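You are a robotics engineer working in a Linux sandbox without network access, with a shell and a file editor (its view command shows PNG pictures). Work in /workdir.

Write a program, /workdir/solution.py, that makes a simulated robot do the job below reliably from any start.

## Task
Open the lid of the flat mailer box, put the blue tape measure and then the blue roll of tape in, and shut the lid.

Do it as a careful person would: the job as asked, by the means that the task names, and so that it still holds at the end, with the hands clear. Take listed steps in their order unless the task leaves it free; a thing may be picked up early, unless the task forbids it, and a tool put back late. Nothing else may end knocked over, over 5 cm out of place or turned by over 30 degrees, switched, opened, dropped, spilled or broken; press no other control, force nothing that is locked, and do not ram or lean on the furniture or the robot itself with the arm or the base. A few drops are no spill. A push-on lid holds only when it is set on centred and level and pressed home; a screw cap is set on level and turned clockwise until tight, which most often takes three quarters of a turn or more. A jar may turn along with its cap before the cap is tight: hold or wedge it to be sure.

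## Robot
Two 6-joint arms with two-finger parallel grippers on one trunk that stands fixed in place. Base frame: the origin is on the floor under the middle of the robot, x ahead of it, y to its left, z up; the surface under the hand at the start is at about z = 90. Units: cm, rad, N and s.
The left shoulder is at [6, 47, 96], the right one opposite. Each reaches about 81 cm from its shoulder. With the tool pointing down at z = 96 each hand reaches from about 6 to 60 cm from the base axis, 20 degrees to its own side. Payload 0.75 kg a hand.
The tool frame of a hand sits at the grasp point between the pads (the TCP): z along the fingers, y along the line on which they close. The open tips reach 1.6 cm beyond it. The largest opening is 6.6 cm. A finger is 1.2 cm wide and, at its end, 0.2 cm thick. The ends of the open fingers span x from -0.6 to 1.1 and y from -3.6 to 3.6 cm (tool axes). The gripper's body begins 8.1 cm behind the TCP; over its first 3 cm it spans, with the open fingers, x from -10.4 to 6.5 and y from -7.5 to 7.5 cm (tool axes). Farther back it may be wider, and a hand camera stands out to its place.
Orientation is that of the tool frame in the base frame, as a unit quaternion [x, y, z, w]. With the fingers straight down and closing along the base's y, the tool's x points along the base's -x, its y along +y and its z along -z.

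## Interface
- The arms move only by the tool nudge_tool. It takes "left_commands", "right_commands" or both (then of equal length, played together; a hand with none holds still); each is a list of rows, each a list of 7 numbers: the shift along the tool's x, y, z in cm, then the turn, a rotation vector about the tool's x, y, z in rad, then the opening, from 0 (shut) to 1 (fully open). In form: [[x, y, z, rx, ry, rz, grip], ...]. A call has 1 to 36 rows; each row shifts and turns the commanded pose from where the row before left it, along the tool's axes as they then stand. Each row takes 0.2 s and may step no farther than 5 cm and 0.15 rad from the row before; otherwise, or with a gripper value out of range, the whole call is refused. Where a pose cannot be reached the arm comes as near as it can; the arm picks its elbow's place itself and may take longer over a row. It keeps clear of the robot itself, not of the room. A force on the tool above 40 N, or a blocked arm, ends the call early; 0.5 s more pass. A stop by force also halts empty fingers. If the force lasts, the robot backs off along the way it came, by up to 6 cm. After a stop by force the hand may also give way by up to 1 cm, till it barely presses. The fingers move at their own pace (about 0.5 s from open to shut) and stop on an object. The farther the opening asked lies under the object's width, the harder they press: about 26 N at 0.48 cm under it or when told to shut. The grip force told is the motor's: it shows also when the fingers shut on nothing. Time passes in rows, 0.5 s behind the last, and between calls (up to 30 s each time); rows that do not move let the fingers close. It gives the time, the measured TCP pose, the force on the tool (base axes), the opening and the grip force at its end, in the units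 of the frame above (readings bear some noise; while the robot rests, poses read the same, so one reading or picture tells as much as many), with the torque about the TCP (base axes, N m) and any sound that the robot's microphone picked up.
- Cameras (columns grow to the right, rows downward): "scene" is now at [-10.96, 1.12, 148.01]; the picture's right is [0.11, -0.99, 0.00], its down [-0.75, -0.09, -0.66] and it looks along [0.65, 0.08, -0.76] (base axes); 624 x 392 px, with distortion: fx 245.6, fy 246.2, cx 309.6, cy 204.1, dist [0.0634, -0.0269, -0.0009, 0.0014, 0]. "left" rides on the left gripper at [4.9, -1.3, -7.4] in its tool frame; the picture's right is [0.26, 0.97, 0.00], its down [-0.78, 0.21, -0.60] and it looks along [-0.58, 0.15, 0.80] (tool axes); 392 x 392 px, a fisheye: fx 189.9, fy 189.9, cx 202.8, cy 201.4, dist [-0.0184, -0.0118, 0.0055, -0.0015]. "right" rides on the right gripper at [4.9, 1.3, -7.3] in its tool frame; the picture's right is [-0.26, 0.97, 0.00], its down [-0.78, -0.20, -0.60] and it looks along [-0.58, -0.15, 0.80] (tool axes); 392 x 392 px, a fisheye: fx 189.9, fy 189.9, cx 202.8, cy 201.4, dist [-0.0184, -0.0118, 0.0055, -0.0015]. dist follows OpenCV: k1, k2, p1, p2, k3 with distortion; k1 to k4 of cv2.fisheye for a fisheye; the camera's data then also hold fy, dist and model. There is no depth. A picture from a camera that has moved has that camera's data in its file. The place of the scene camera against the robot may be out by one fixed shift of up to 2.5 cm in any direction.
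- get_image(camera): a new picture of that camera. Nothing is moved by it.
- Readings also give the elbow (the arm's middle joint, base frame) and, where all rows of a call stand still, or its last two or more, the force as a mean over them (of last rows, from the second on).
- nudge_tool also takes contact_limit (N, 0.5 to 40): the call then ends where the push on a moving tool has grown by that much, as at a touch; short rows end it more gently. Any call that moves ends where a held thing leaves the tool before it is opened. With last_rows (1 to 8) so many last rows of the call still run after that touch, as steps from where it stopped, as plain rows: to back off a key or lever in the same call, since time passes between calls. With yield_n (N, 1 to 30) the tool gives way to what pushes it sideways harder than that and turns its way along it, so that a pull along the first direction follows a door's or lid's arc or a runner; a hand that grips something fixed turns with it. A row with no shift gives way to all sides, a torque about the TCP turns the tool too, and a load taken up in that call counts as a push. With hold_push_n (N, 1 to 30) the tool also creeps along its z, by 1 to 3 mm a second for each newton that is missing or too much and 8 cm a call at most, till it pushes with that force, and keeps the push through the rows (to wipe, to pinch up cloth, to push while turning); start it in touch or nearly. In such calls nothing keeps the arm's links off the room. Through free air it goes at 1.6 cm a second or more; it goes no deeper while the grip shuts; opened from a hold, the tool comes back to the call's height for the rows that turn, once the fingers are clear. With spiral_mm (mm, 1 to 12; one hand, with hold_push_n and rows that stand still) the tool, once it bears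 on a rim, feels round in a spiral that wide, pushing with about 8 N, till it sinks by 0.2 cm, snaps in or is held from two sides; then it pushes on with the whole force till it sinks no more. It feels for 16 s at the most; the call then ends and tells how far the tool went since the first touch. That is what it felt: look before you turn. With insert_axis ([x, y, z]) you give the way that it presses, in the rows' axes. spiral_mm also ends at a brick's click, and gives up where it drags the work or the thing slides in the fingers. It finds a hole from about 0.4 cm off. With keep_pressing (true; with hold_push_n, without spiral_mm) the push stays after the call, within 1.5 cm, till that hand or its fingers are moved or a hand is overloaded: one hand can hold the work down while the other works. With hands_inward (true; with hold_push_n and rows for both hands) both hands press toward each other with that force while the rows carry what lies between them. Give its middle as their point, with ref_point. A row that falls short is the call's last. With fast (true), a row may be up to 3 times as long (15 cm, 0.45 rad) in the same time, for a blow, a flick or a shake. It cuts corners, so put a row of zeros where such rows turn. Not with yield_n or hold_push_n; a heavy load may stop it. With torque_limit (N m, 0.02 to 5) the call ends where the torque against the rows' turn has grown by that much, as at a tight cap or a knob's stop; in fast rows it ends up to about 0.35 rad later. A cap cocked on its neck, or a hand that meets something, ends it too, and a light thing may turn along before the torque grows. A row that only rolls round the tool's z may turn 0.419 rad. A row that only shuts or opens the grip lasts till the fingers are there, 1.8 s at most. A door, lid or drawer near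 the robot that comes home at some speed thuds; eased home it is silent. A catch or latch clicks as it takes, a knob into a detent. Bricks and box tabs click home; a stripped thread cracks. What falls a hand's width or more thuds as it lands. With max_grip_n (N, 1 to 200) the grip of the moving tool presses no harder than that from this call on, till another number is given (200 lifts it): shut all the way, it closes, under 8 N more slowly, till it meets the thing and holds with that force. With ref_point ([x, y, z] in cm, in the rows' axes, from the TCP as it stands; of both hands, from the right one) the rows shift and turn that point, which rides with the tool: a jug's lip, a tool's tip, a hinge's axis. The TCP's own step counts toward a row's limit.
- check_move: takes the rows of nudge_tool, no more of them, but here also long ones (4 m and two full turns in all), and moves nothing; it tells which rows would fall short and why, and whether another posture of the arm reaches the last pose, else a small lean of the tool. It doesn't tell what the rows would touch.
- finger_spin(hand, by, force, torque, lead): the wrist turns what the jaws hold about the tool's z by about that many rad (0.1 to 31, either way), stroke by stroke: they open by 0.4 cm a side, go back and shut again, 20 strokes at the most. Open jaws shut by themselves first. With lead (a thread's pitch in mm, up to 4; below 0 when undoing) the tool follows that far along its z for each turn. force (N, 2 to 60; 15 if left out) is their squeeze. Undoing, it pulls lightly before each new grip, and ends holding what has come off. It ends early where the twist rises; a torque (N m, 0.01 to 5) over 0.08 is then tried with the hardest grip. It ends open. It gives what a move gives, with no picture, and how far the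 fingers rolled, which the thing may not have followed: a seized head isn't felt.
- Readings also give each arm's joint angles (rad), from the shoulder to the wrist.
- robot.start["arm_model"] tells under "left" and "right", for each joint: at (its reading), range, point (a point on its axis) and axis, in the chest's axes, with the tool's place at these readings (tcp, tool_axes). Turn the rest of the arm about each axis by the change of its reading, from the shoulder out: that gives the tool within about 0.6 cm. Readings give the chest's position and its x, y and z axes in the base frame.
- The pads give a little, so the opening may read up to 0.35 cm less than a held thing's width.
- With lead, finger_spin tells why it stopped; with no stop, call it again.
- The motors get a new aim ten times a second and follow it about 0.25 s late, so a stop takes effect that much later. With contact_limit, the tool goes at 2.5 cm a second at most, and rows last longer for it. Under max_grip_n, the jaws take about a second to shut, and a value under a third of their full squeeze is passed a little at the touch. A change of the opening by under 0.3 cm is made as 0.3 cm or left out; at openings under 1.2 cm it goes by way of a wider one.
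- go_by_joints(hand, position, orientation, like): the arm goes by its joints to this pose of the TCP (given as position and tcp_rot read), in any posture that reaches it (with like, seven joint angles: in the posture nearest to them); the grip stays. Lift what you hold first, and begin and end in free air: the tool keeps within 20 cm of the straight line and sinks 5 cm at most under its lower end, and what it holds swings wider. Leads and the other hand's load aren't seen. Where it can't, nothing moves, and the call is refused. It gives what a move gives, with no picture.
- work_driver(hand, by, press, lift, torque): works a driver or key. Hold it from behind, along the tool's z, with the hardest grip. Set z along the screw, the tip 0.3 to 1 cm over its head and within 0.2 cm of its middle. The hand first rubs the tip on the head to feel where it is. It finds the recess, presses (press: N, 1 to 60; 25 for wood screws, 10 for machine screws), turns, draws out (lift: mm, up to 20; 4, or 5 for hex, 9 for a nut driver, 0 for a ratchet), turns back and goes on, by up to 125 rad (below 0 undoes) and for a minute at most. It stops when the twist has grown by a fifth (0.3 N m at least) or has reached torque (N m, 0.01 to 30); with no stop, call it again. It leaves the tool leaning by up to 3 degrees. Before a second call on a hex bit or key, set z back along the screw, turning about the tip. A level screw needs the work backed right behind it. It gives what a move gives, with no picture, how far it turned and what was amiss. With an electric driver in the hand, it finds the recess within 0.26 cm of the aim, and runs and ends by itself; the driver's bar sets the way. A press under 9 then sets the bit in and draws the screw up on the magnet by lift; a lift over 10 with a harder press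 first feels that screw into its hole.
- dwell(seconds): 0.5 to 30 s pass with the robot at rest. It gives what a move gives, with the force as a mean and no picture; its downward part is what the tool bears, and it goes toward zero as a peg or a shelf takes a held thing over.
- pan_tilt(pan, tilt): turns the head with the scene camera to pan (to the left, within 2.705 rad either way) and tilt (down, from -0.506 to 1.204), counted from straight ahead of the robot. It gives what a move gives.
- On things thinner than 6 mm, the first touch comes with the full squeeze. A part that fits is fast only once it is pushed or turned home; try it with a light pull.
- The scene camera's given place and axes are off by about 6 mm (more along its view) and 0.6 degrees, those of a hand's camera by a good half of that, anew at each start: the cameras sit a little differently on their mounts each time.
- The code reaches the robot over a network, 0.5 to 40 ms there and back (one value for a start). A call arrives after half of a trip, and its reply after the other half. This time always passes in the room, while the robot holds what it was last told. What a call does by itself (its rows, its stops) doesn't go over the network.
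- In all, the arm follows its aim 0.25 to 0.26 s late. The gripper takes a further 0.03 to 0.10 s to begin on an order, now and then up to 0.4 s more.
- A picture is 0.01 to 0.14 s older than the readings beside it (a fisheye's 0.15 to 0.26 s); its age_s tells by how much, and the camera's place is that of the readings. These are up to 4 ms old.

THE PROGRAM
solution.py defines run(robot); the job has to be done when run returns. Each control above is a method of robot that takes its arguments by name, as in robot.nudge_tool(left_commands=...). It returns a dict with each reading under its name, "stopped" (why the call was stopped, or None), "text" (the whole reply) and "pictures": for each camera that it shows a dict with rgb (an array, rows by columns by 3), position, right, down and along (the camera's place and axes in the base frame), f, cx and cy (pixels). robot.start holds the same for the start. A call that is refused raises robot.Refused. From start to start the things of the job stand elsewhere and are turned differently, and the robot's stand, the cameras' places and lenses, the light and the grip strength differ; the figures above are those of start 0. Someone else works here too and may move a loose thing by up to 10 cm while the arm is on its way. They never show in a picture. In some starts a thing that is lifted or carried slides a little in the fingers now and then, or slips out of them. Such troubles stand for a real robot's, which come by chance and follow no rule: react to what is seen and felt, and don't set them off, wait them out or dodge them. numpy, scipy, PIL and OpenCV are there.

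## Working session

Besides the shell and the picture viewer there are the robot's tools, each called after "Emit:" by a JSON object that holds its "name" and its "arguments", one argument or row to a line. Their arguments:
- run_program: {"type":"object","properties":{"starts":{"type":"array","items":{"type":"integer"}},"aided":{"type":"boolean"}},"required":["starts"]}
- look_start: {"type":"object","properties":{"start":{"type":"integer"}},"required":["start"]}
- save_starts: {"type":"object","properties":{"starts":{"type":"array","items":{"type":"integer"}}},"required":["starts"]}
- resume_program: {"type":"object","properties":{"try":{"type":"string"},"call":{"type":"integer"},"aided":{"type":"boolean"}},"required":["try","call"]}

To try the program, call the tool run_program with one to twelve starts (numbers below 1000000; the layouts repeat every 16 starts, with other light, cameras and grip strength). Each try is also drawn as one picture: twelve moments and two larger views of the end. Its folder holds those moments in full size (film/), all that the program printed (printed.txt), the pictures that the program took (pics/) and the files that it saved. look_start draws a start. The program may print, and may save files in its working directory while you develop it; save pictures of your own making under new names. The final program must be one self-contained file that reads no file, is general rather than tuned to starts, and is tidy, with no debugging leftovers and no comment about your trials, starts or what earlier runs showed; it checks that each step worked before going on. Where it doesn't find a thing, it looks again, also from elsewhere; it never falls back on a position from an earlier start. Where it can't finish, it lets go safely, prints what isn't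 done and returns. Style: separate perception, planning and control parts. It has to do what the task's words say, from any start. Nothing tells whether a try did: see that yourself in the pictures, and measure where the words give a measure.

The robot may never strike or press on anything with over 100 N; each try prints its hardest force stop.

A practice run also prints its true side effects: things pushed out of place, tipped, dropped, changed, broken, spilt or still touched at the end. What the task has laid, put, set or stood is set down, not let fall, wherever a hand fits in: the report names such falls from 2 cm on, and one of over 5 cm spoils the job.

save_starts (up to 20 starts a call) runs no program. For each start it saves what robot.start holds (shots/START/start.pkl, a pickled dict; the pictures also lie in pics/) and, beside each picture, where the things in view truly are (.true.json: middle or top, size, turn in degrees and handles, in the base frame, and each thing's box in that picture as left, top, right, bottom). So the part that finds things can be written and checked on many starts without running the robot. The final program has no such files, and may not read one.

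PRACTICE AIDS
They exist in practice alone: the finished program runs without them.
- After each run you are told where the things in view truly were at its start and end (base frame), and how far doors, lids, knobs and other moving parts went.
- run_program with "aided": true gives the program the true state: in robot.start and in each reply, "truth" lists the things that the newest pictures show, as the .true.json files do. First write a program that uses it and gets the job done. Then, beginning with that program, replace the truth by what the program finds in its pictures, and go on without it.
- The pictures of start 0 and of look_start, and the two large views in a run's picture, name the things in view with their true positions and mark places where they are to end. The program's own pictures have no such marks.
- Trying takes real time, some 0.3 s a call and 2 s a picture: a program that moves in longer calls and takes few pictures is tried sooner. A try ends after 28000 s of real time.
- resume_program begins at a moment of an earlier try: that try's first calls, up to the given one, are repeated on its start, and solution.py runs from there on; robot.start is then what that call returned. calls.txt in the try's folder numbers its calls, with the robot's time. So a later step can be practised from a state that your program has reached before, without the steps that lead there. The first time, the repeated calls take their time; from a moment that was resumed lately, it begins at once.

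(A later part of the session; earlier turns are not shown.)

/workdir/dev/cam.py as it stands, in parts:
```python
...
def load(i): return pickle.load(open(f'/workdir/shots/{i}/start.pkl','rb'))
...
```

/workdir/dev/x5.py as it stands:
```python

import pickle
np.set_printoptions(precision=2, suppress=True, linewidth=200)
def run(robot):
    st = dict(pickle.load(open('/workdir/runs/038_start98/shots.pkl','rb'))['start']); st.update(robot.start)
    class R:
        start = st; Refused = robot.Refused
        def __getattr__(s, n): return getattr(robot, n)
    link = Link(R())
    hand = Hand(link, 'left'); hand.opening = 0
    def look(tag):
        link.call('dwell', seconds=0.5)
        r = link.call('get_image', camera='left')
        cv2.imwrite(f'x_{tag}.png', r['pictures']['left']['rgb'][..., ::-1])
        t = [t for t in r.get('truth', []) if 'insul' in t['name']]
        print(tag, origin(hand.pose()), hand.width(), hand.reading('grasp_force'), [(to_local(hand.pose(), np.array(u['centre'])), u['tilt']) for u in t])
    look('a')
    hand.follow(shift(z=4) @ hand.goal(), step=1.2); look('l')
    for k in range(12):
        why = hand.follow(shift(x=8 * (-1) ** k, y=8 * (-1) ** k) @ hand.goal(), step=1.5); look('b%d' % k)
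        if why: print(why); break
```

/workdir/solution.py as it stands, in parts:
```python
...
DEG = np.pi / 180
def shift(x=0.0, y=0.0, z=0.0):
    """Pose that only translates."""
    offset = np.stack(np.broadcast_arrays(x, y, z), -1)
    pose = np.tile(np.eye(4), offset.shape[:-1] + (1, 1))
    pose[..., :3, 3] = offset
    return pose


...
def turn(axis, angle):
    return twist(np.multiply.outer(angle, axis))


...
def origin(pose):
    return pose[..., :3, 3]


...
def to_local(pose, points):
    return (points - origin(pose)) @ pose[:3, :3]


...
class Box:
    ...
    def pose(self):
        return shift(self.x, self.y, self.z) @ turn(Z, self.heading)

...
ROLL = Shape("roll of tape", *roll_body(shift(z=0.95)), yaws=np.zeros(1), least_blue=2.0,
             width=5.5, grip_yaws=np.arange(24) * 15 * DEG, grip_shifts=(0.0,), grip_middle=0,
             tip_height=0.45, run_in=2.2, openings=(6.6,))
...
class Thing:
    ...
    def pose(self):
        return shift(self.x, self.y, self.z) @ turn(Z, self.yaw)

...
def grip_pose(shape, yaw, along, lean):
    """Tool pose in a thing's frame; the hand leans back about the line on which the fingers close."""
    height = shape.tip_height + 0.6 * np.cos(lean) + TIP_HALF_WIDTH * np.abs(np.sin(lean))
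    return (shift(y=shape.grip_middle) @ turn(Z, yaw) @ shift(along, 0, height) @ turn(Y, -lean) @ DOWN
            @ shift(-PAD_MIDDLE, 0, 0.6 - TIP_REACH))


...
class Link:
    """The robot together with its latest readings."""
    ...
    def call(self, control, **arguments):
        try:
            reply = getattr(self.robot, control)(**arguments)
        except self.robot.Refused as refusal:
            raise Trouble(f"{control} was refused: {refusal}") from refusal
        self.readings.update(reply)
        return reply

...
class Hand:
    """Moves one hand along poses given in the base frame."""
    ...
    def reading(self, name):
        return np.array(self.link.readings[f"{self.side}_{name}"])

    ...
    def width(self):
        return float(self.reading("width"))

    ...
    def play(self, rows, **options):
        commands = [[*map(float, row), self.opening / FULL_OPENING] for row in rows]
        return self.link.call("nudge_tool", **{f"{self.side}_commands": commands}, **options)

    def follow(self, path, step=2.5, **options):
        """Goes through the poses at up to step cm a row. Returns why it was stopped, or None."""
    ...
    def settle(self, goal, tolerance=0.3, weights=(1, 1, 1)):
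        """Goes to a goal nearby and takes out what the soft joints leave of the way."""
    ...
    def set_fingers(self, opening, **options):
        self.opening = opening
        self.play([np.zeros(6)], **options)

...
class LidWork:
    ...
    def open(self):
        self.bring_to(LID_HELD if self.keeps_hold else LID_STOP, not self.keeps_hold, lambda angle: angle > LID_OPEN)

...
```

Emit:
{"name": "resume_program", "arguments": {
  "try": "038_start98",
  "call": 132,
  "aided": true
}}

```text
start 98: the program ran to its end; ended at 358 s after 41 calls; force stops 0; side effects: drawer insulating is still touched; picture: runs/043_start98/film.png
truly, at the start (base frame, cm): white-lined mailer box lid middle [41.1, -12.3, 99.0], turned to -0.0 degrees (shut 0.0, open 150.0); tape measure middle [45.4, 20.0, 93.3], turned -146.0 degrees; white-lined mailer box middle [41.1, -12.3, 94.4], turned 85.0 degrees; insulating tape roll middle [32.8, 19.5, 90.9], turned -123.0 degrees; cable reel fourth socket flap middle [61.8, 59.4, 106.4], turned to 0.0 degrees (shut 0.0, open 95.0); staple gun lever middle [59.8, 30.6, 103.2], turned to -0.0 degrees (shut 0.0, open 22.0); cable reel first socket flap middle [65.4, 55.3, 109.6], turned to 0.0 degrees (shut 0.0, open 95.0); cable reel third socket flap middle [63.8, 57.0, 100.9], turned to -0.0 degrees (shut 0.0, open 95.0); tape gun middle [47.6, -74.9, 93.3], turned -86.0 degrees; cable reel second socket flap middle [67.5, 53.0, 104.1], turned to -0.0 degrees (shut 0.0, open 95.0); staple gun middle [59.5, 28.6, 96.1], turned -99.0 degrees; tape gun tape roll middle [54.8, -68.8, 92.8], turned to 0.1 degrees (shut 0.0, open 360.0); white-lined mailer box end flap middle [31.5, 11.9, 94.6], turned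 to 43.0 degrees (shut 0.0, open 120.0); order box long front flap middle [65.4, -25.0, 104.6], turned to 108.0 degrees (shut 0.0, open 190.0); cable reel drum middle [70.4, 61.3, 105.2], turned to 0.0 degrees (shut 0.0, open 360.0); tape gun middle [68.8, -53.6, 93.3], turned -112.0 degrees
truly, at the end (base frame, cm): white-lined mailer box lid middle [16.3, -8.7, 106.2], turned to 150.0 degrees (shut 0.0, open 150.0); tape measure middle [39.3, 2.9, 92.0], turned -21.0 degrees; white-lined mailer box middle [43.0, -13.3, 94.4], turned 80.0 degrees; insulating tape roll middle [33.3, 19.2, 93.9], turned -125.0 degrees; white-lined mailer box end flap middle [35.5, 11.6, 94.6], turned to 43.0 degrees (shut 0.0, open 120.0); staple gun magazine slider middle [57.9, 18.4, 91.6], slid to 0.0 (shut 0.0, open 9.0); staple gun middle [59.5, 28.6, 96.1], turned -99.0 degrees; staple gun lever middle [59.8, 30.6, 103.2], turned to -0.0 degrees (shut 0.0, open 22.0); marker cap middle [47.8, -91.0, 91.0], turned -84.0 degrees; tape gun middle [47.6, -74.9, 93.3], turned -86.0 degrees; sachet middle [47.8, -99.5, 90.8]; tape gun pressure roller middle [52.0, -80.3, 93.6], turned to -0.0 degrees (shut 0.0, open 360.0); marker pen middle [53.2, -90.4, 90.8], turned -84.0 degrees; sachet middle [41.4, -116.4, 90.8]; tape gun tape roll middle [54.8, -68.8, 92.8], turned to 0.1 degrees (shut 0.0, open 360.0)
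truly, parts that move: white-lined mailer box lid turns from 0 (shut) to 150 (open) degrees: -0 at the start, -0 to 150 on the way, 150 at the end; cable reel fourth socket flap turns from 0 (shut) to 95 (open) degrees: 0 at the start, 0 to 0 on the way, 0 at the end; staple gun lever turns from 0 (shut) to 22 (open) degrees: -0 at the start, -0 to -0 on the way, -0 at the end; cable reel first socket flap turns from 0 (shut) to 95 (open) degrees: 0 at the start, 0 to 0 on the way, 0 at the end; cable reel third socket flap turns from 0 (shut) to 95 (open) degrees: -0 at the start, -0 to -0 on the way, -0 at the end; cable reel second socket flap turns from 0 (shut) to 95 (open) degrees: -0 at the start, -0 to -0 on the way, -0 at the end; tape gun tape roll turns from 0 (shut) to 360 (open) degrees: 0.1 at the start, 0.1 to 0.1 on the way, 0.1 at the end; white-lined mailer box end flap turns from 0 (shut) to 120 (open) degrees: 43 at the start, 43 to 43 on the way, 43 at the end
a [32.98 19.57 92.36] 5.03 20.7 [(array([ 0.37, -0.17,  1.35]), 0)]
l [32.88 19.68 95.11] 5.03 20.4 [(array([ 0.38, -0.03,  1.39]), 2)]
b0 [40.78 27.41 96.16] 5.03 20.0 [(array([ 0.58, -0.09,  1.46]), 1)]
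b1 [33.13 19.56 95.48] 5.03 20.9 [(array([ 0.37, -0.12,  1.47]), 1)]
b2 [40.72 27.46 96.16] 5.03 20.5 [(array([ 0.51, -0.07,  1.5 ]), 1)]
b3 [33.09 19.51 95.54] 5.03 20.3 [(array([ 0.38, -0.06,  1.43]), 2)]
b4 [40.74 27.45 96.21] 5.03 20.5 [(array([ 0.5 , -0.08,  1.44]), 1)]
b5 [33.16 19.56 95.57] 5.03 20.6 [(array([ 0.34, -0.06,  1.48]), 2)]
b6 [40.78 27.43 96.25] 4.95 17.6 [(array([ 0.61, -0.1 ,  1.55]), 3)]
b7 [33.18 19.57 95.5 ] 4.95 18.4 [(array([ 0.43, -0.03,  1.47]), 3)]
b8 [40.77 27.43 96.15] 4.94 18.4 [(array([ 0.6 , -0.09,  1.55]), 3)]
b9 [33.15 19.46 95.52] 4.94 18.4 [(array([ 0.48, -0.09,  1.46]), 3)]
b10 [40.75 27.47 96.22] 4.94 18.1 [(array([ 0.62, -0.05,  1.51]), 3)]
b11 [33.17 19.46 95.48] 4.94 18.5 [(array([ 0.47, -0.02,  1.54]), 3)]
```

```bash
cd /workdir && python - <<'E'
s=open('dev/x5.py').read()
i=s.index("    look('a')")
s=s[:i].replace("hand.opening = 0","hand.opening = 6.6")+'''    look('a')
    for k in range(8):
        hand.play([np.r_[hand.pose()[:3,:3].T @ (-0.3 * Z), 0, 0, 0]]); print(k, origin(hand.pose()), hand.reading('force'))
    look('low')
    hand.set_fingers(0, max_grip_n=22); look('shut')
    hand.play([np.r_[hand.pose()[:3,:3].T @ (1.0 * Z), 0, 0, 0]] * 6); look('up')
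'''
open('dev/x5.py','w').write(s)
E
cat src/*.py dev/x5.py > solution.py
```

```text
(no output)
```

Emit:
{"name": "resume_program", "arguments": {
  "try": "038_start98",
  "call": 131,
  "aided": true
}}

```text
start 98: the program ran to its end; ended at 329 s after 18 calls; force stops 1, the hardest at 49 N; side effects: none; picture: runs/044_start98/film.png
truly, at the start (base frame, cm): white-lined mailer box lid middle [41.1, -12.3, 99.0], turned to -0.0 degrees (shut 0.0, open 150.0); tape measure middle [45.4, 20.0, 93.3], turned -146.0 degrees; white-lined mailer box middle [41.1, -12.3, 94.4], turned 85.0 degrees; insulating tape roll middle [32.8, 19.5, 90.9], turned -123.0 degrees; cable reel fourth socket flap middle [61.8, 59.4, 106.4], turned to 0.0 degrees (shut 0.0, open 95.0); staple gun lever middle [59.8, 30.6, 103.2], turned to -0.0 degrees (shut 0.0, open 22.0); cable reel first socket flap middle [65.4, 55.3, 109.6], turned to 0.0 degrees (shut 0.0, open 95.0); cable reel third socket flap middle [63.8, 57.0, 100.9], turned to -0.0 degrees (shut 0.0, open 95.0); tape gun middle [47.6, -74.9, 93.3], turned -86.0 degrees; cable reel second socket flap middle [67.5, 53.0, 104.1], turned to -0.0 degrees (shut 0.0, open 95.0); staple gun middle [59.5, 28.6, 96.1], turned -99.0 degrees; tape gun tape roll middle [54.8, -68.8, 92.8], turned to 0.1 degrees (shut 0.0, open 360.0); white-lined mailer box end flap middle [31.5, 11.9, 94.6], turned to 43.0 degrees (shut 0.0, open 120.0); order box long front flap middle [65.4, -25.0, 104.6], turned to 108.0 degrees (shut 0.0, open 190.0); cable reel drum middle [70.4, 61.3, 105.2], turned to 0.0 degrees (shut 0.0, open 360.0); tape gun middle [68.8, -53.6, 93.3], turned -112.0 degrees
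truly, at the end (base frame, cm): white-lined mailer box lid middle [16.3, -8.7, 106.2], turned to 150.0 degrees (shut 0.0, open 150.0); tape measure middle [39.3, 2.9, 92.0], turned -21.0 degrees; white-lined mailer box middle [43.0, -13.3, 94.4], turned 80.0 degrees; insulating tape roll middle [33.1, 19.1, 90.9], turned -132.0 degrees; white-lined mailer box end flap middle [35.5, 11.6, 94.6], turned to 43.0 degrees (shut 0.0, open 120.0); staple gun magazine slider middle [57.9, 18.4, 91.6], slid to 0.0 (shut 0.0, open 9.0); staple gun middle [59.5, 28.6, 96.1], turned -99.0 degrees; staple gun lever middle [59.8, 30.6, 103.2], turned to -0.0 degrees (shut 0.0, open 22.0); marker cap middle [47.8, -91.0, 91.0], turned -84.0 degrees; tape gun middle [47.6, -74.9, 93.3], turned -86.0 degrees; sachet middle [47.8, -99.5, 90.8]; tape gun pressure roller middle [52.0, -80.3, 93.6], turned to -0.0 degrees (shut 0.0, open 360.0); marker pen middle [53.2, -90.4, 90.8], turned -84.0 degrees; sachet middle [41.4, -116.4, 90.8]; tape gun tape roll middle [54.8, -68.8, 92.8], turned to 0.1 degrees (shut 0.0, open 360.0)
truly, parts that move: white-lined mailer box lid turns from 0 (shut) to 150 (open) degrees: -0 at the start, -0 to 150 on the way, 150 at the end; cable reel fourth socket flap turns from 0 (shut) to 95 (open) degrees: 0 at the start, 0 to 0 on the way, 0 at the end; staple gun lever turns from 0 (shut) to 22 (open) degrees: -0 at the start, -0 to -0 on the way, -0 at the end; cable reel first socket flap turns from 0 (shut) to 95 (open) degrees: 0 at the start, 0 to 0 on the way, 0 at the end; cable reel third socket flap turns from 0 (shut) to 95 (open) degrees: -0 at the start, -0 to -0 on the way, -0 at the end; cable reel second socket flap turns from 0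 (shut) to 95 (open) degrees: -0 at the start, -0 to -0 on the way, -0 at the end; tape gun tape roll turns from 0 (shut) to 360 (open) degrees: 0.1 at the start, 0.1 to 0.1 on the way, 0.1 at the end; white-lined mailer box end flap turns from 0 (shut) to 120 (open) degrees: 43 at the start, 43 to 43 on the way, 43 at the end
a [32.98 19.58 92.4 ] 6.58 0.0 [(array([ 0.38, -0.09,  1.5 ]), 0)]
0 [33.08 19.53 92.29] [0.1 0.4 6.3]
1 [33.13 19.45 92.21] [-0.7  2.5 11.3]
2 [33.14 19.43 92.21] [-2.4  6.3 18.2]
3 [33.16 19.41 92.21] [-3.1  8.7 26.2]
4 [33.17 19.41 92.21] [-5.1 12.1 32.5]
5 [33.13 19.44 92.24] [-5.7  5.1  0.2]
6 [33.13 19.42 92.25] [-5.1  3.3  6.2]
7 [33.2  19.37 92.27] [-4.5  5.9 12.4]
low [33.22 19.37 92.26] 6.6 0.3 [(array([ 0.61, -0.21,  1.22]), 0)]
shut [33.37 19.25 92.24] 5.08 20.6 [(array([ 0.72, -0.2 ,  1.13]), 0)]
up [33.14 19.46 96.7 ] 0.0 15.5 [(array([ 2.54, -0.28,  5.22]), 0)]
```

```bash
cd /workdir && cat > dev/x5.py <<'E'

import pickle
np.set_printoptions(precision=2, suppress=True, linewidth=200)
def run(robot):
    st = dict(pickle.load(open('/workdir/runs/038_start98/shots.pkl','rb'))['start']); st.update(robot.start)
    class R:
        start = st; Refused = robot.Refused
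        def __getattr__(s, n): return getattr(robot, n)
    link = Link(R())
    hand = Hand(link, 'left'); hand.opening = 6.6
    def roll():
        r = link.call('get_image', camera='left')
        return [t for t in r.get('truth', []) if 'insul' in t['name']][0]
    c0 = np.array(roll()['centre']); p0 = hand.pose(); rel = shift(*-c0) @ p0
    rng = np.random.default_rng(1); c = c0
    for k in range(16):
        yaw = rng.uniform(-15, 15) * DEG
        g = shift(c[0], c[1], c0[2]) @ turn(Z, yaw) @ rel
        hand.settle(g, 0.25); hand.set_fingers(0, max_grip_n=FORCE); w0 = hand.width(); u = roll()
        loc = to_local(hand.pose(), np.array(u['centre']))
        why = hand.follow(shift(z=4.5) @ g, step=1.2); st_ = 'lift'
        if not why: why = hand.follow([shift(x=6, y=10, z=4.5) @ g, shift(z=4.5) @ g]); st_ = 'carry'
        w1 = hand.width()
        if not why: hand.follow(shift(z=0.2) @ g, step=0.6)
        hand.set_fingers(6.6); v = roll(); c = np.array(v['centre'])
        print(k, 'relyaw %.0f' % ((u['yaw'] - yaw / DEG) % 45), w0, w1, loc, (st_ + why[10:18] + ' ' + str(c - u['centre'])) if why else '')
        if why:
            if v['tilt'] > 10: break
            g = shift(c[0], c[1], c0[2]) @ rel; b = g @ shift(x=2.2); b[2, 3] = g[2, 3] + 0.5
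            hand.settle(shift(z=3) @ b); hand.settle(b)
FORCE = 22
E
cat src/*.py dev/x5.py > solution.py; grep -n "fingers 0" runs/038_start97/log.txt runs/035_start105/log.txt runs/033_start101/log.txt
```

```text
runs/038_start97/log.txt:20:#45 s16 fingers 0 3.23 at [33.5 31.7 95.6] lean 28
runs/038_start97/log.txt:31:#81 s22 fingers 0 6.43 at [36.4 32.1 93.2] lean 12
runs/038_start97/log.txt:42:#111 s29 fingers 0 5.03 at [47.2 22.3 92.4] lean 10
runs/035_start105/log.txt:20:#45 s16 fingers 0 3.19 at [30.3 27.1 95.9] lean 45
runs/035_start105/log.txt:31:#74 s22 fingers 0 0.0 at [28.9 28.8 93.6] lean 45
runs/035_start105/log.txt:38:#95 s26 fingers 0 6.17 at [32.1 31.1 93.7] lean 45
runs/035_start105/log.txt:49:#129 s33 fingers 0 4.93 at [29.7 20.1 92.8] lean 28
runs/033_start101/log.txt:28:#62 s20 fingers 0 3.17 at [43.  18.6 96. ] lean 18
runs/033_start101/log.txt:37:#91 s25 fingers 0 3.17 at [43.4 18.5 96. ] lean 19
runs/033_start101/log.txt:47:#119 s31 fingers 0 0.0 at [48.6 22.5 93.1] lean 45
runs/033_start101/log.txt:55:#146 s36 fingers 0 4.95 at [51.1 22.2 93. ] lean 44
```

Emit:
{"name": "resume_program", "arguments": {
  "try": "038_start98",
  "call": 131,
  "aided": true
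}}

```text
start 98: the program crashed; ended at 369 s after 53 calls; force stops 1, the hardest at 40 N; side effects: none; picture: runs/045_start98/film.png
truly, at the start (base frame, cm): white-lined mailer box lid middle [41.1, -12.3, 99.0], turned to -0.0 degrees (shut 0.0, open 150.0); tape measure middle [45.4, 20.0, 93.3], turned -146.0 degrees; white-lined mailer box middle [41.1, -12.3, 94.4], turned 85.0 degrees; insulating tape roll middle [32.8, 19.5, 90.9], turned -123.0 degrees; cable reel fourth socket flap middle [61.8, 59.4, 106.4], turned to 0.0 degrees (shut 0.0, open 95.0); staple gun lever middle [59.8, 30.6, 103.2], turned to -0.0 degrees (shut 0.0, open 22.0); cable reel first socket flap middle [65.4, 55.3, 109.6], turned to 0.0 degrees (shut 0.0, open 95.0); cable reel third socket flap middle [63.8, 57.0, 100.9], turned to -0.0 degrees (shut 0.0, open 95.0); tape gun middle [47.6, -74.9, 93.3], turned -86.0 degrees; cable reel second socket flap middle [67.5, 53.0, 104.1], turned to -0.0 degrees (shut 0.0, open 95.0); staple gun middle [59.5, 28.6, 96.1], turned -99.0 degrees; tape gun tape roll middle [54.8, -68.8, 92.8], turned to 0.1 degrees (shut 0.0, open 360.0); white-lined mailer box end flap middle [31.5, 11.9, 94.6], turned to 43.0 degrees (shut 0.0, open 120.0); order box long front flap middle [65.4, -25.0, 104.6], turned to 108.0 degrees (shut 0.0, open 190.0); cable reel drum middle [70.4, 61.3, 105.2], turned to 0.0 degrees (shut 0.0, open 360.0); tape gun middle [68.8, -53.6, 93.3], turned -112.0 degrees
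truly, at the end (base frame, cm): white-lined mailer box lid middle [16.3, -8.7, 106.2], turned to 150.0 degrees (shut 0.0, open 150.0); tape measure middle [39.3, 2.9, 92.0], turned -21.0 degrees; white-lined mailer box middle [43.0, -13.3, 94.4], turned 80.0 degrees; insulating tape roll middle [33.1, 18.5, 90.9], turned -133.0 degrees; white-lined mailer box end flap middle [35.5, 11.6, 94.6], turned to 43.0 degrees (shut 0.0, open 120.0); staple gun magazine slider middle [57.9, 18.4, 91.6], slid to 0.0 (shut 0.0, open 9.0); staple gun middle [59.5, 28.6, 96.1], turned -99.0 degrees; staple gun lever middle [59.8, 30.6, 103.2], turned to -0.0 degrees (shut 0.0, open 22.0); marker cap middle [47.8, -91.0, 91.0], turned -84.0 degrees; tape gun middle [47.6, -74.9, 93.3], turned -86.0 degrees; sachet middle [47.8, -99.5, 90.8]; tape gun pressure roller middle [52.0, -80.3, 93.6], turned to -0.0 degrees (shut 0.0, open 360.0); marker pen middle [53.2, -90.4, 90.8], turned -84.0 degrees; sachet middle [41.4, -116.4, 90.8]; tape gun tape roll middle [54.8, -68.8, 92.8], turned to 0.1 degrees (shut 0.0, open 360.0)
truly, parts that move: white-lined mailer box lid turns from 0 (shut) to 150 (open) degrees: -0 at the start, -0 to 150 on the way, 150 at the end; cable reel fourth socket flap turns from 0 (shut) to 95 (open) degrees: 0 at the start, 0 to 0 on the way, 0 at the end; staple gun lever turns from 0 (shut) to 22 (open) degrees: -0 at the start, -0 to -0 on the way, -0 at the end; cable reel first socket flap turns from 0 (shut) to 95 (open) degrees: 0 at the start, 0 to 0 on the way, 0 at the end; cable reel third socket flap turns from 0 (shut) to 95 (open) degrees: -0 at the start, -0 to -0 on the way, -0 at the end; cable reel second socket flap turns from 0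 (shut) to 95 (open) degrees: -0 at the start, -0 to -0 on the way, -0 at the end; tape gun tape roll turns from 0 (shut) to 360 (open) degrees: 0.1 at the start, 0.1 to 0.1 on the way, 0.1 at the end; white-lined mailer box end flap turns from 0 (shut) to 120 (open) degrees: 43 at the start, 43 to 43 on the way, 43 at the end
0 relyaw 12 5.03 5.03 [ 0.38 -0.16  1.39] 
1 relyaw 0 5.24 5.21 [ 0.44 -0.28  1.35] 
2 relyaw 23 5.35 5.35 [ 0.18 -0.05  1.55] 
3 relyaw 1 5.24 5.24 [ 0.22 -0.23  1.3 ] 
4 relyaw 19 5.19 0.0 [ 0.29 -0.13  1.41] lift row 4 ( [-0.2  0.2 -0.1]
Traceback (most recent call last):
  File "solution.py", line 1641, in run
    hand.settle(g, 0.25); hand.set_fingers(0, max_grip_n=FORCE); w0 = hand.width(); u = roll()
    ~~~~~~~~~~~^^^^^^^^^
  File "solution.py", line 1249, in settle
    self.move(goal, step=1.5)
    ~~~~~~~~~^^^^^^^^^^^^^^^^
  File "solution.py", line 1224, in move
    raise Trouble(f"the {self.side} hand was stopped: {why}")
<run_path>.Trouble: the left hand was stopped: stopped in row 1 (left hand): the force on the tool passed its limit at 40 N (the readings are from after the stop); the commanded pose is now the measured one
```

```bash
cd /workdir && cat > dev/x5.py <<'E'

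import pickle
np.set_printoptions(precision=2, suppress=True, linewidth=200)
def run(robot):
    st = dict(pickle.load(open('/workdir/runs/038_start98/shots.pkl','rb'))['start']); st.update(robot.start)
    class R:
        start = st; Refused = robot.Refused
        def __getattr__(s, n): return getattr(robot, n)
    link = Link(R())
    hand = Hand(link, 'left'); hand.opening = 6.6
    def roll():
        r = link.call('get_image', camera='left')
        return [t for t in r.get('truth', []) if 'insul' in t['name']][0]
    c0 = np.array(roll()['centre']); p0 = hand.pose(); rel = shift(*-c0) @ p0
    rng = np.random.default_rng(1); c = c0; out = []
    for k in range(N):
        force = FORCES[k % len(FORCES)]
        yaw = rng.uniform(-15, 15) * DEG
        g = shift(c[0], c[1], c0[2]) @ turn(Z, yaw) @ rel
        try:
            hand.settle(shift(z=0.6) @ g, 0.4); hand.settle(g, 0.25)
        except Trouble:
            hand.follow(shift(z=1) @ g, step=0.5); continue
        hand.set_fingers(0, max_grip_n=force); w0 = hand.width(); f0 = hand.reading('grasp_force')
        why = hand.follow(shift(z=4.5) @ g, step=1.2); st_ = 'lift'
        if not why: why = hand.follow([shift(x=6, y=10, z=4.5) @ g, shift(z=4.5) @ g]); st_ = 'carry'
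        w1 = hand.width()
        if not why: hand.follow(shift(z=0.5) @ g, step=0.6)
        hand.set_fingers(6.6); v = roll(); c = np.array(v['centre'])
        out.append('%d:%.0fN %.2f>%.2f%s' % (force, f0, w0, w1, (' LOST ' + st_ + why[14:17]) if why else ''))
        if why:
            if v['tilt'] > 10: break
            g = shift(c[0], c[1], c0[2]) @ rel; b = g @ shift(x=2.2); b[2, 3] = g[2, 3] + 0.8
            try: hand.settle(shift(z=3) @ b); hand.settle(b)
            except Trouble: pass
    print(' | '.join(out))
N = 36; FORCES = (22, 200)
E
cat src/*.py dev/x5.py > solution.py
```

```text
(no output)
```

Emit:
{"name": "resume_program", "arguments": {
  "try": "038_start98",
  "call": 131,
  "aided": true
}}

```text
start 98: the program ran to its end; ended at 724 s after 374 calls; force stops 0; side effects: none; picture: runs/046_start98/film.png
truly, at the start (base frame, cm): white-lined mailer box lid middle [41.1, -12.3, 99.0], turned to -0.0 degrees (shut 0.0, open 150.0); tape measure middle [45.4, 20.0, 93.3], turned -146.0 degrees; white-lined mailer box middle [41.1, -12.3, 94.4], turned 85.0 degrees; insulating tape roll middle [32.8, 19.5, 90.9], turned -123.0 degrees; cable reel fourth socket flap middle [61.8, 59.4, 106.4], turned to 0.0 degrees (shut 0.0, open 95.0); staple gun lever middle [59.8, 30.6, 103.2], turned to -0.0 degrees (shut 0.0, open 22.0); cable reel first socket flap middle [65.4, 55.3, 109.6], turned to 0.0 degrees (shut 0.0, open 95.0); cable reel third socket flap middle [63.8, 57.0, 100.9], turned to -0.0 degrees (shut 0.0, open 95.0); tape gun middle [47.6, -74.9, 93.3], turned -86.0 degrees; cable reel second socket flap middle [67.5, 53.0, 104.1], turned to -0.0 degrees (shut 0.0, open 95.0); staple gun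 middle [59.5, 28.6, 96.1], turned -99.0 degrees; tape gun tape roll middle [54.8, -68.8, 92.8], turned to 0.1 degrees (shut 0.0, open 360.0); white-lined mailer box end flap middle [31.5, 11.9, 94.6], turned to 43.0 degrees (shut 0.0, open 120.0); order box long front flap middle [65.4, -25.0, 104.6], turned to 108.0 degrees (shut 0.0, open 190.0); cable reel drum middle [70.4, 61.3, 105.2], turned to 0.0 degrees (shut 0.0, open 360.0); tape gun middle [68.8, -53.6, 93.3], turned -112.0 degrees
truly, at the end (base frame, cm): white-lined mailer box lid middle [16.3, -8.7, 106.2], turned to 150.0 degrees (shut 0.0, open 150.0); tape measure middle [39.3, 2.9, 92.0], turned -21.0 degrees; white-lined mailer box middle [43.0, -13.3, 94.4], turned 80.0 degrees; insulating tape roll middle [35.5, 26.9, 90.9], turned -116.0 degrees; white-lined mailer box end flap middle [35.5, 11.6, 94.6], turned to 43.0 degrees (shut 0.0, open 120.0); staple gun magazine slider middle [57.9, 18.4, 91.6], slid to 0.0 (shut 0.0, open 9.0); staple gun middle [59.5, 28.6, 96.1], turned -99.0 degrees; staple gun lever middle [59.8, 30.6, 103.2], turned to -0.0 degrees (shut 0.0, open 22.0); marker cap middle [47.8, -91.0, 91.0], turned -84.0 degrees; tape gun middle [47.6, -74.9, 93.3], turned -86.0 degrees; sachet middle [47.8, -99.5, 90.8]; tape gun pressure roller middle [52.0, -80.3, 93.6], turned to -0.0 degrees (shut 0.0, open 360.0); marker pen middle [53.2, -90.4, 90.8], turned -84.0 degrees; sachet middle [41.4, -116.4, 90.8]; cable reel third socket flap middle [63.8, 57.0, 100.9], turned to -0.0 degrees (shut 0.0, open 95.0); cable reel second socket flap middle [67.5, 53.0, 104.1], turned to -0.0 degrees (shut 0.0, open 95.0)
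truly, parts that move: white-lined mailer box lid turns from 0 (shut) to 150 (open) degrees: -0 at the start, -0 to 150 on the way, 150 at the end; cable reel fourth socket flap turns from 0 (shut) to 95 (open) degrees: 0 at the start, 0 to 0 on the way, 0 at the end; staple gun lever turns from 0 (shut) to 22 (open) degrees: -0 at the start, -0 to -0 on the way, -0 at the end; cable reel first socket flap turns from 0 (shut) to 95 (open) degrees: 0 at the start, 0 to 0 on the way, 0 at the end; cable reel third socket flap turns from 0 (shut) to 95 (open) degrees: -0 at the start, -0 to -0 on the way, -0 at the end; cable reel second socket flap turns from 0 (shut) to 95 (open) degrees: -0 at the start, -0 to -0 on the way, -0 at the end; tape gun tape roll turns from 0 (shut) to 360 (open) degrees: 0.1 at the start, 0.1 to 0.1 on the way, 0.1 at the end; white-lined mailer box end flap turns from 0 (shut) to 120 (open) degrees: 43 at the start, 43 to 43 on the way, 43 at the end
22:20N 5.03>5.03 | 200:26N 5.16>0.00 LOST lift 4  | 22:20N 5.21>5.05 | 200:26N 5.52>5.05 | 22:20N 5.26>5.24 | 200:25N 5.05>5.05 | 22:20N 5.16>5.14 | 200:26N 5.12>5.10 | 22:20N 5.03>4.94 | 200:26N 5.31>5.31 | 22:21N 5.21>5.19 | 200:26N 4.99>4.92 | 22:21N 5.12>5.08 | 200:26N 5.14>5.13 | 22:20N 5.16>5.14 | 200:26N 5.04>4.98 | 22:20N 5.28>0.00 LOST carry 6  | 200:26N 4.98>4.98 | 22:21N 5.13>5.12 | 200:26N 5.05>4.92 | 22:20N 5.24>0.00 LOST lift 4  | 200:26N 5.16>5.13 | 22:21N 5.01>4.94 | 200:26N 5.14>5.13 | 22:21N 5.12>5.12 | 200:26N 4.99>4.99 | 22:21N 5.08>5.08 | 200:26N 5.21>5.21 | 22:20N 5.35>5.26 | 200:25N 5.19>5.16 | 22:20N 5.17>5.17 | 200:26N 5.65>5.65 | 22:20N 5.08>5.07 | 200:26N 4.99>4.99 | 22:20N 5.12>5.04 | 200:26N 5.17>4.96
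```

```bash
cd /workdir && sed -i "s/038_start98/038_start97/; s/N = 36; FORCES = (22, 200)/N = 40; FORCES = (22,)/; s/'%d:%.0fN %.2f>%.2f%s' % (force, f0, w0/'%.2f>%.2f%s' % (w0/" dev/x5.py && cat src/*.py dev/x5.py > solution.py && sed -n 108,112p runs/038_start97/calls.txt
```

```text
108 268.0 s nudge_tool
109 269.1 s nudge_tool
110 269.8 s nudge_tool
111 271.1 s nudge_tool
112 271.1 s get_image
```

Emit:
{"name": "resume_program", "arguments": {
  "try": "038_start97",
  "call": 110,
  "aided": true
}}

```text
start 97: the program ran to its end; ended at 707 s after 398 calls; force stops 0; side effects: tacker tipped; tacker was pushed out of place; picture: runs/047_start97/film.png
truly, at the start (base frame, cm): white-lined mailer box lid middle [42.8, -4.5, 99.0], turned to -0.0 degrees (shut 0.0, open 150.0); tape measure middle [33.9, 31.7, 93.3], turned 115.0 degrees; white-lined mailer box middle [42.8, -4.5, 94.4], turned 87.0 degrees; insulating tape roll middle [43.9, 31.7, 90.9], turned -40.0 degrees; staple gun lever middle [54.8, 35.6, 103.2], turned to -0.0 degrees (shut 0.0, open 22.0); cable reel fourth socket flap middle [56.8, 64.4, 106.4], turned to 0.0 degrees (shut 0.0, open 95.0); cable reel first socket flap middle [60.4, 60.3, 109.6], turned to 0.0 degrees (shut 0.0, open 95.0); tape gun middle [42.6, -69.9, 93.3], turned -86.0 degrees; staple gun middle [54.5, 33.6, 96.1], turned -99.0 degrees; tape gun tape roll middle [49.8, -63.8, 92.8], turned to 0.1 degrees (shut 0.0, open 360.0); white-lined mailer box end flap middle [32.4, 19.4, 94.6], turned to 43.0 degrees (shut 0.0, open 120.0); cable reel third socket flap middle [58.8, 62.0, 100.9], turned to -0.0 degrees (shut 0.0, open 95.0); cable reel second socket flap middle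 [62.5, 58.0, 104.1], turned to -0.0 degrees (shut 0.0, open 95.0); tape gun pressure roller middle [47.0, -75.3, 93.6], turned to -0.0 degrees (shut 0.0, open 360.0); tape gun middle [63.8, -48.6, 93.3], turned -112.0 degrees; staple gun magazine slider middle [52.9, 23.4, 91.6], slid to 0.0 (shut 0.0, open 9.0)
truly, at the end (base frame, cm): white-lined mailer box lid middle [17.1, -2.2, 106.2], turned to 150.0 degrees (shut 0.0, open 150.0); tape measure middle [38.3, 2.7, 92.0], turned -84.0 degrees; white-lined mailer box middle [44.0, -5.3, 94.4], turned 83.0 degrees; insulating tape roll middle [46.5, 16.8, 91.2], turned -25.0 degrees; white-lined mailer box end flap middle [35.1, 19.2, 94.6], turned to 43.0 degrees (shut 0.0, open 120.0); staple gun magazine slider middle [57.5, 22.8, 91.4], slid to 0.0 (shut 0.0, open 9.0); staple gun middle [62.6, 32.9, 91.4], turned -94.0 degrees; staple gun lever middle [69.8, 34.4, 91.4], turned to -0.0 degrees (shut 0.0, open 22.0); marker cap middle [42.8, -86.0, 91.0], turned -84.0 degrees; sachet middle [42.8, -94.5, 90.8]; box of cable clips middle [78.0, 4.0, 92.5], turned -84.0 degrees; tape gun middle [42.6, -69.9, 93.3], turned -86.0 degrees; order box short left flap middle [70.0, -7.3, 104.2], turned to 102.0 degrees (shut 0.0, open 190.0); tape gun pressure roller middle [47.0, -75.3, 93.6], turned to -0.0 degrees (shut 0.0, open 360.0); sachet middle [36.4, -111.4, 90.8]; marker pen middle [48.2, -85.4, 90.8], turned -84.0 degrees
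truly, parts that move: white-lined mailer box lid turns from 0 (shut) to 150 (open) degrees: -0 at the start, -0 to 150 on the way, 150 at the end; staple gun lever turns from 0 (shut) to 22 (open) degrees: -0 at the start, -0 to -0 on the way, -0 at the end; cable reel fourth socket flap turns from 0 (shut) to 95 (open) degrees: 0 at the start, 0 to 0 on the way, 0 at the end; cable reel first socket flap turns from 0 (shut) to 95 (open) degrees: 0 at the start, 0 to 0 on the way, 0 at the end; tape gun tape roll turns from 0 (shut) to 360 (open) degrees: 0.1 at the start, 0.1 to 0.1 on the way, 0.1 at the end; white-lined mailer box end flap turns from 0 (shut) to 120 (open) degrees: 43 at the start, 43 to 43 on the way, 43 at the end; cable reel third socket flap turns from 0 (shut) to 95 (open) degrees: -0 at the start, -0 to -0 on the way, -0 at the end; cable reel second socket flap turns from 0 (shut) to 95 (open) degrees: -0 at the start, -0 to -0 on the way, -0 at the end
5.02>5.00 | 4.99>4.99 | 5.71>5.71 | 4.96>4.96 | 5.65>5.64 | 5.18>5.18 | 4.94>4.94 | 5.21>5.18 | 5.02>5.02 | 5.60>5.18 | 5.08>5.06 | 4.93>4.93 | 5.03>5.03 | 5.12>5.11 | 5.05>5.04 | 4.93>4.93 | 5.14>5.14 | 4.94>4.94 | 5.02>5.02 | 4.99>4.99 | 5.08>5.05 | 5.11>5.10 | 5.02>5.02 | 5.05>5.04 | 5.09>5.09 | 5.04>5.03 | 5.10>5.08 | 5.38>5.03 | 5.03>5.03 | 5.71>5.71 | 5.11>5.10 | 5.09>5.08 | 5.02>5.02 | 5.08>5.08 | 5.06>5.06 | 5.04>5.03 | 5.80>5.80 | 5.10>5.10 | 5.04>5.03 | 5.20>5.16
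```

```bash
cd /workdir && python - <<'E'
s=open('dev/x5.py').read()
s=s.replace("rel = shift(*-c0) @ p0\n","rel0 = shift(*-c0) @ p0 @ np.linalg.inv(grip_pose(ROLL, 0, 0, LEAN0 * DEG))\n")
s=s.replace("        yaw = rng","        lean = LEAN[k * len(LEAN) // N]; rel = rel0 @ grip_pose(ROLL, 0, 0, lean * DEG)\n        yaw = rng")
s=s.replace("shift(x=6, y=10, z=4.5)","shift(x=-10, y=6, z=4.5)").replace("'%.2f>%.2f%s' % (w0","'%d %.2f>%.2f%s' % (lean, w0")
s+="LEAN0 = 10; LEAN = (28, 40)\n"
open('dev/x5.py','w').write(s)
E
cat src/*.py dev/x5.py > solution.py
```

```text
(no output)
```

Emit:
{"name": "resume_program", "arguments": {
  "try": "038_start97",
  "call": 110,
  "aided": true
}}

```text
start 97: the program ran to its end; ended at 735 s after 435 calls; force stops 0; side effects: mailer flap was changed; picture: runs/048_start97/film.png
truly, at the start (base frame, cm): white-lined mailer box lid middle [42.8, -4.5, 99.0], turned to -0.0 degrees (shut 0.0, open 150.0); tape measure middle [33.9, 31.7, 93.3], turned 115.0 degrees; white-lined mailer box middle [42.8, -4.5, 94.4], turned 87.0 degrees; insulating tape roll middle [43.9, 31.7, 90.9], turned -40.0 degrees; staple gun lever middle [54.8, 35.6, 103.2], turned to -0.0 degrees (shut 0.0, open 22.0); cable reel fourth socket flap middle [56.8, 64.4, 106.4], turned to 0.0 degrees (shut 0.0, open 95.0); cable reel first socket flap middle [60.4, 60.3, 109.6], turned to 0.0 degrees (shut 0.0, open 95.0); tape gun middle [42.6, -69.9, 93.3], turned -86.0 degrees; staple gun middle [54.5, 33.6, 96.1], turned -99.0 degrees; tape gun tape roll middle [49.8, -63.8, 92.8], turned to 0.1 degrees (shut 0.0, open 360.0); white-lined mailer box end flap middle [32.4, 19.4, 94.6], turned to 43.0 degrees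 (shut 0.0, open 120.0); cable reel third socket flap middle [58.8, 62.0, 100.9], turned to -0.0 degrees (shut 0.0, open 95.0); cable reel second socket flap middle [62.5, 58.0, 104.1], turned to -0.0 degrees (shut 0.0, open 95.0); tape gun pressure roller middle [47.0, -75.3, 93.6], turned to -0.0 degrees (shut 0.0, open 360.0); tape gun middle [63.8, -48.6, 93.3], turned -112.0 degrees; staple gun magazine slider middle [52.9, 23.4, 91.6], slid to 0.0 (shut 0.0, open 9.0)
truly, at the end (base frame, cm): white-lined mailer box lid middle [16.1, -2.4, 106.2], turned to 150.0 degrees (shut 0.0, open 150.0); tape measure middle [37.0, 3.5, 92.0], turned -81.0 degrees; white-lined mailer box middle [43.1, -3.9, 94.4], turned 87.0 degrees; insulating tape roll middle [49.3, 8.4, 91.3], turned -26.0 degrees; staple gun magazine slider middle [53.8, 23.2, 91.6], slid to 0.0 (shut 0.0, open 9.0); white-lined mailer box end flap middle [29.3, 21.2, 94.6], turned to 105.5 degrees (shut 0.0, open 120.0); staple gun middle [54.8, 33.6, 96.1], turned -96.0 degrees; order box short left flap middle [70.0, -7.3, 104.2], turned to 102.0 degrees (shut 0.0, open 190.0); staple gun lever middle [55.1, 35.5, 103.2], turned to -0.0 degrees (shut 0.0, open 22.0); box of cable clips middle [78.0, 4.0, 92.5], turned -84.0 degrees; marker cap middle [42.8, -86.0, 91.0], turned -84.0 degrees; sachet middle [42.8, -94.5, 90.8]; order box long front flap middle [60.4, -20.0, 104.6], turned to 108.0 degrees (shut 0.0, open 190.0); tape gun middle [42.6, -69.9, 93.3], turned -86.0 degrees; tape gun pressure roller middle [47.0, -75.3, 93.6], turned to -0.0 degrees (shut 0.0, open 360.0); order box middle [70.0, -20.0, 95.3], turned -90.0 degrees
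truly, parts that move: white-lined mailer box lid turns from 0 (shut) to 150 (open) degrees: -0 at the start, -0 to 150 on the way, 150 at the end; staple gun lever turns from 0 (shut) to 22 (open) degrees: -0 at the start, -0 to -0 on the way, -0 at the end; cable reel fourth socket flap turns from 0 (shut) to 95 (open) degrees: 0 at the start, 0 to 0 on the way, 0 at the end; cable reel first socket flap turns from 0 (shut) to 95 (open) degrees: 0 at the start, 0 to 0 on the way, 0 at the end; tape gun tape roll turns from 0 (shut) to 360 (open) degrees: 0.1 at the start, 0.1 to 0.1 on the way, 0.1 at the end; white-lined mailer box end flap turns from 0 (shut) to 120 (open) degrees: 43 at the start, 43 to 105.5 on the way, 105.5 at the end; cable reel third socket flap turns from 0 (shut) to 95 (open) degrees: -0 at the start, -0 to -0 on the way, -0 at the end; cable reel second socket flap turns from 0 (shut) to 95 (open) degrees: -0 at the start, -0 to -0 on the way, -0 at the end
28 5.08>5.08 | 28 5.05>5.04 | 28 5.59>5.57 | 28 5.08>5.08 | 28 5.10>5.08 | 28 4.99>4.99 | 28 4.96>4.94 | 28 5.05>5.05 | 28 5.04>5.04 | 28 5.51>5.24 | 28 5.08>5.08 | 28 5.08>5.08 | 28 5.06>5.06 | 28 5.08>5.08 | 28 5.03>5.02 | 28 5.11>5.08 | 28 4.97>4.97 | 28 5.16>5.14 | 28 5.11>5.10 | 28 5.06>5.04 | 40 5.27>5.14 | 40 5.02>5.02 | 40 5.00>5.00 | 40 5.57>4.97 | 40 5.03>5.03 | 40 5.06>5.06 | 40 5.11>5.10 | 40 5.16>5.15 | 40 5.14>5.12 | 40 5.54>5.54 | 40 5.00>5.00 | 40 5.11>5.10 | 40 5.09>5.08 | 40 5.06>5.05 | 40 4.98>4.98 | 40 5.10>5.10 | 40 5.62>5.16 | 40 5.03>5.03 | 40 4.98>4.98 | 40 5.12>5.11
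```

```bash
cd /workdir/dev && python shots.py 038_start103 30 31 32 33 && echo ok
```

```text
ok
```

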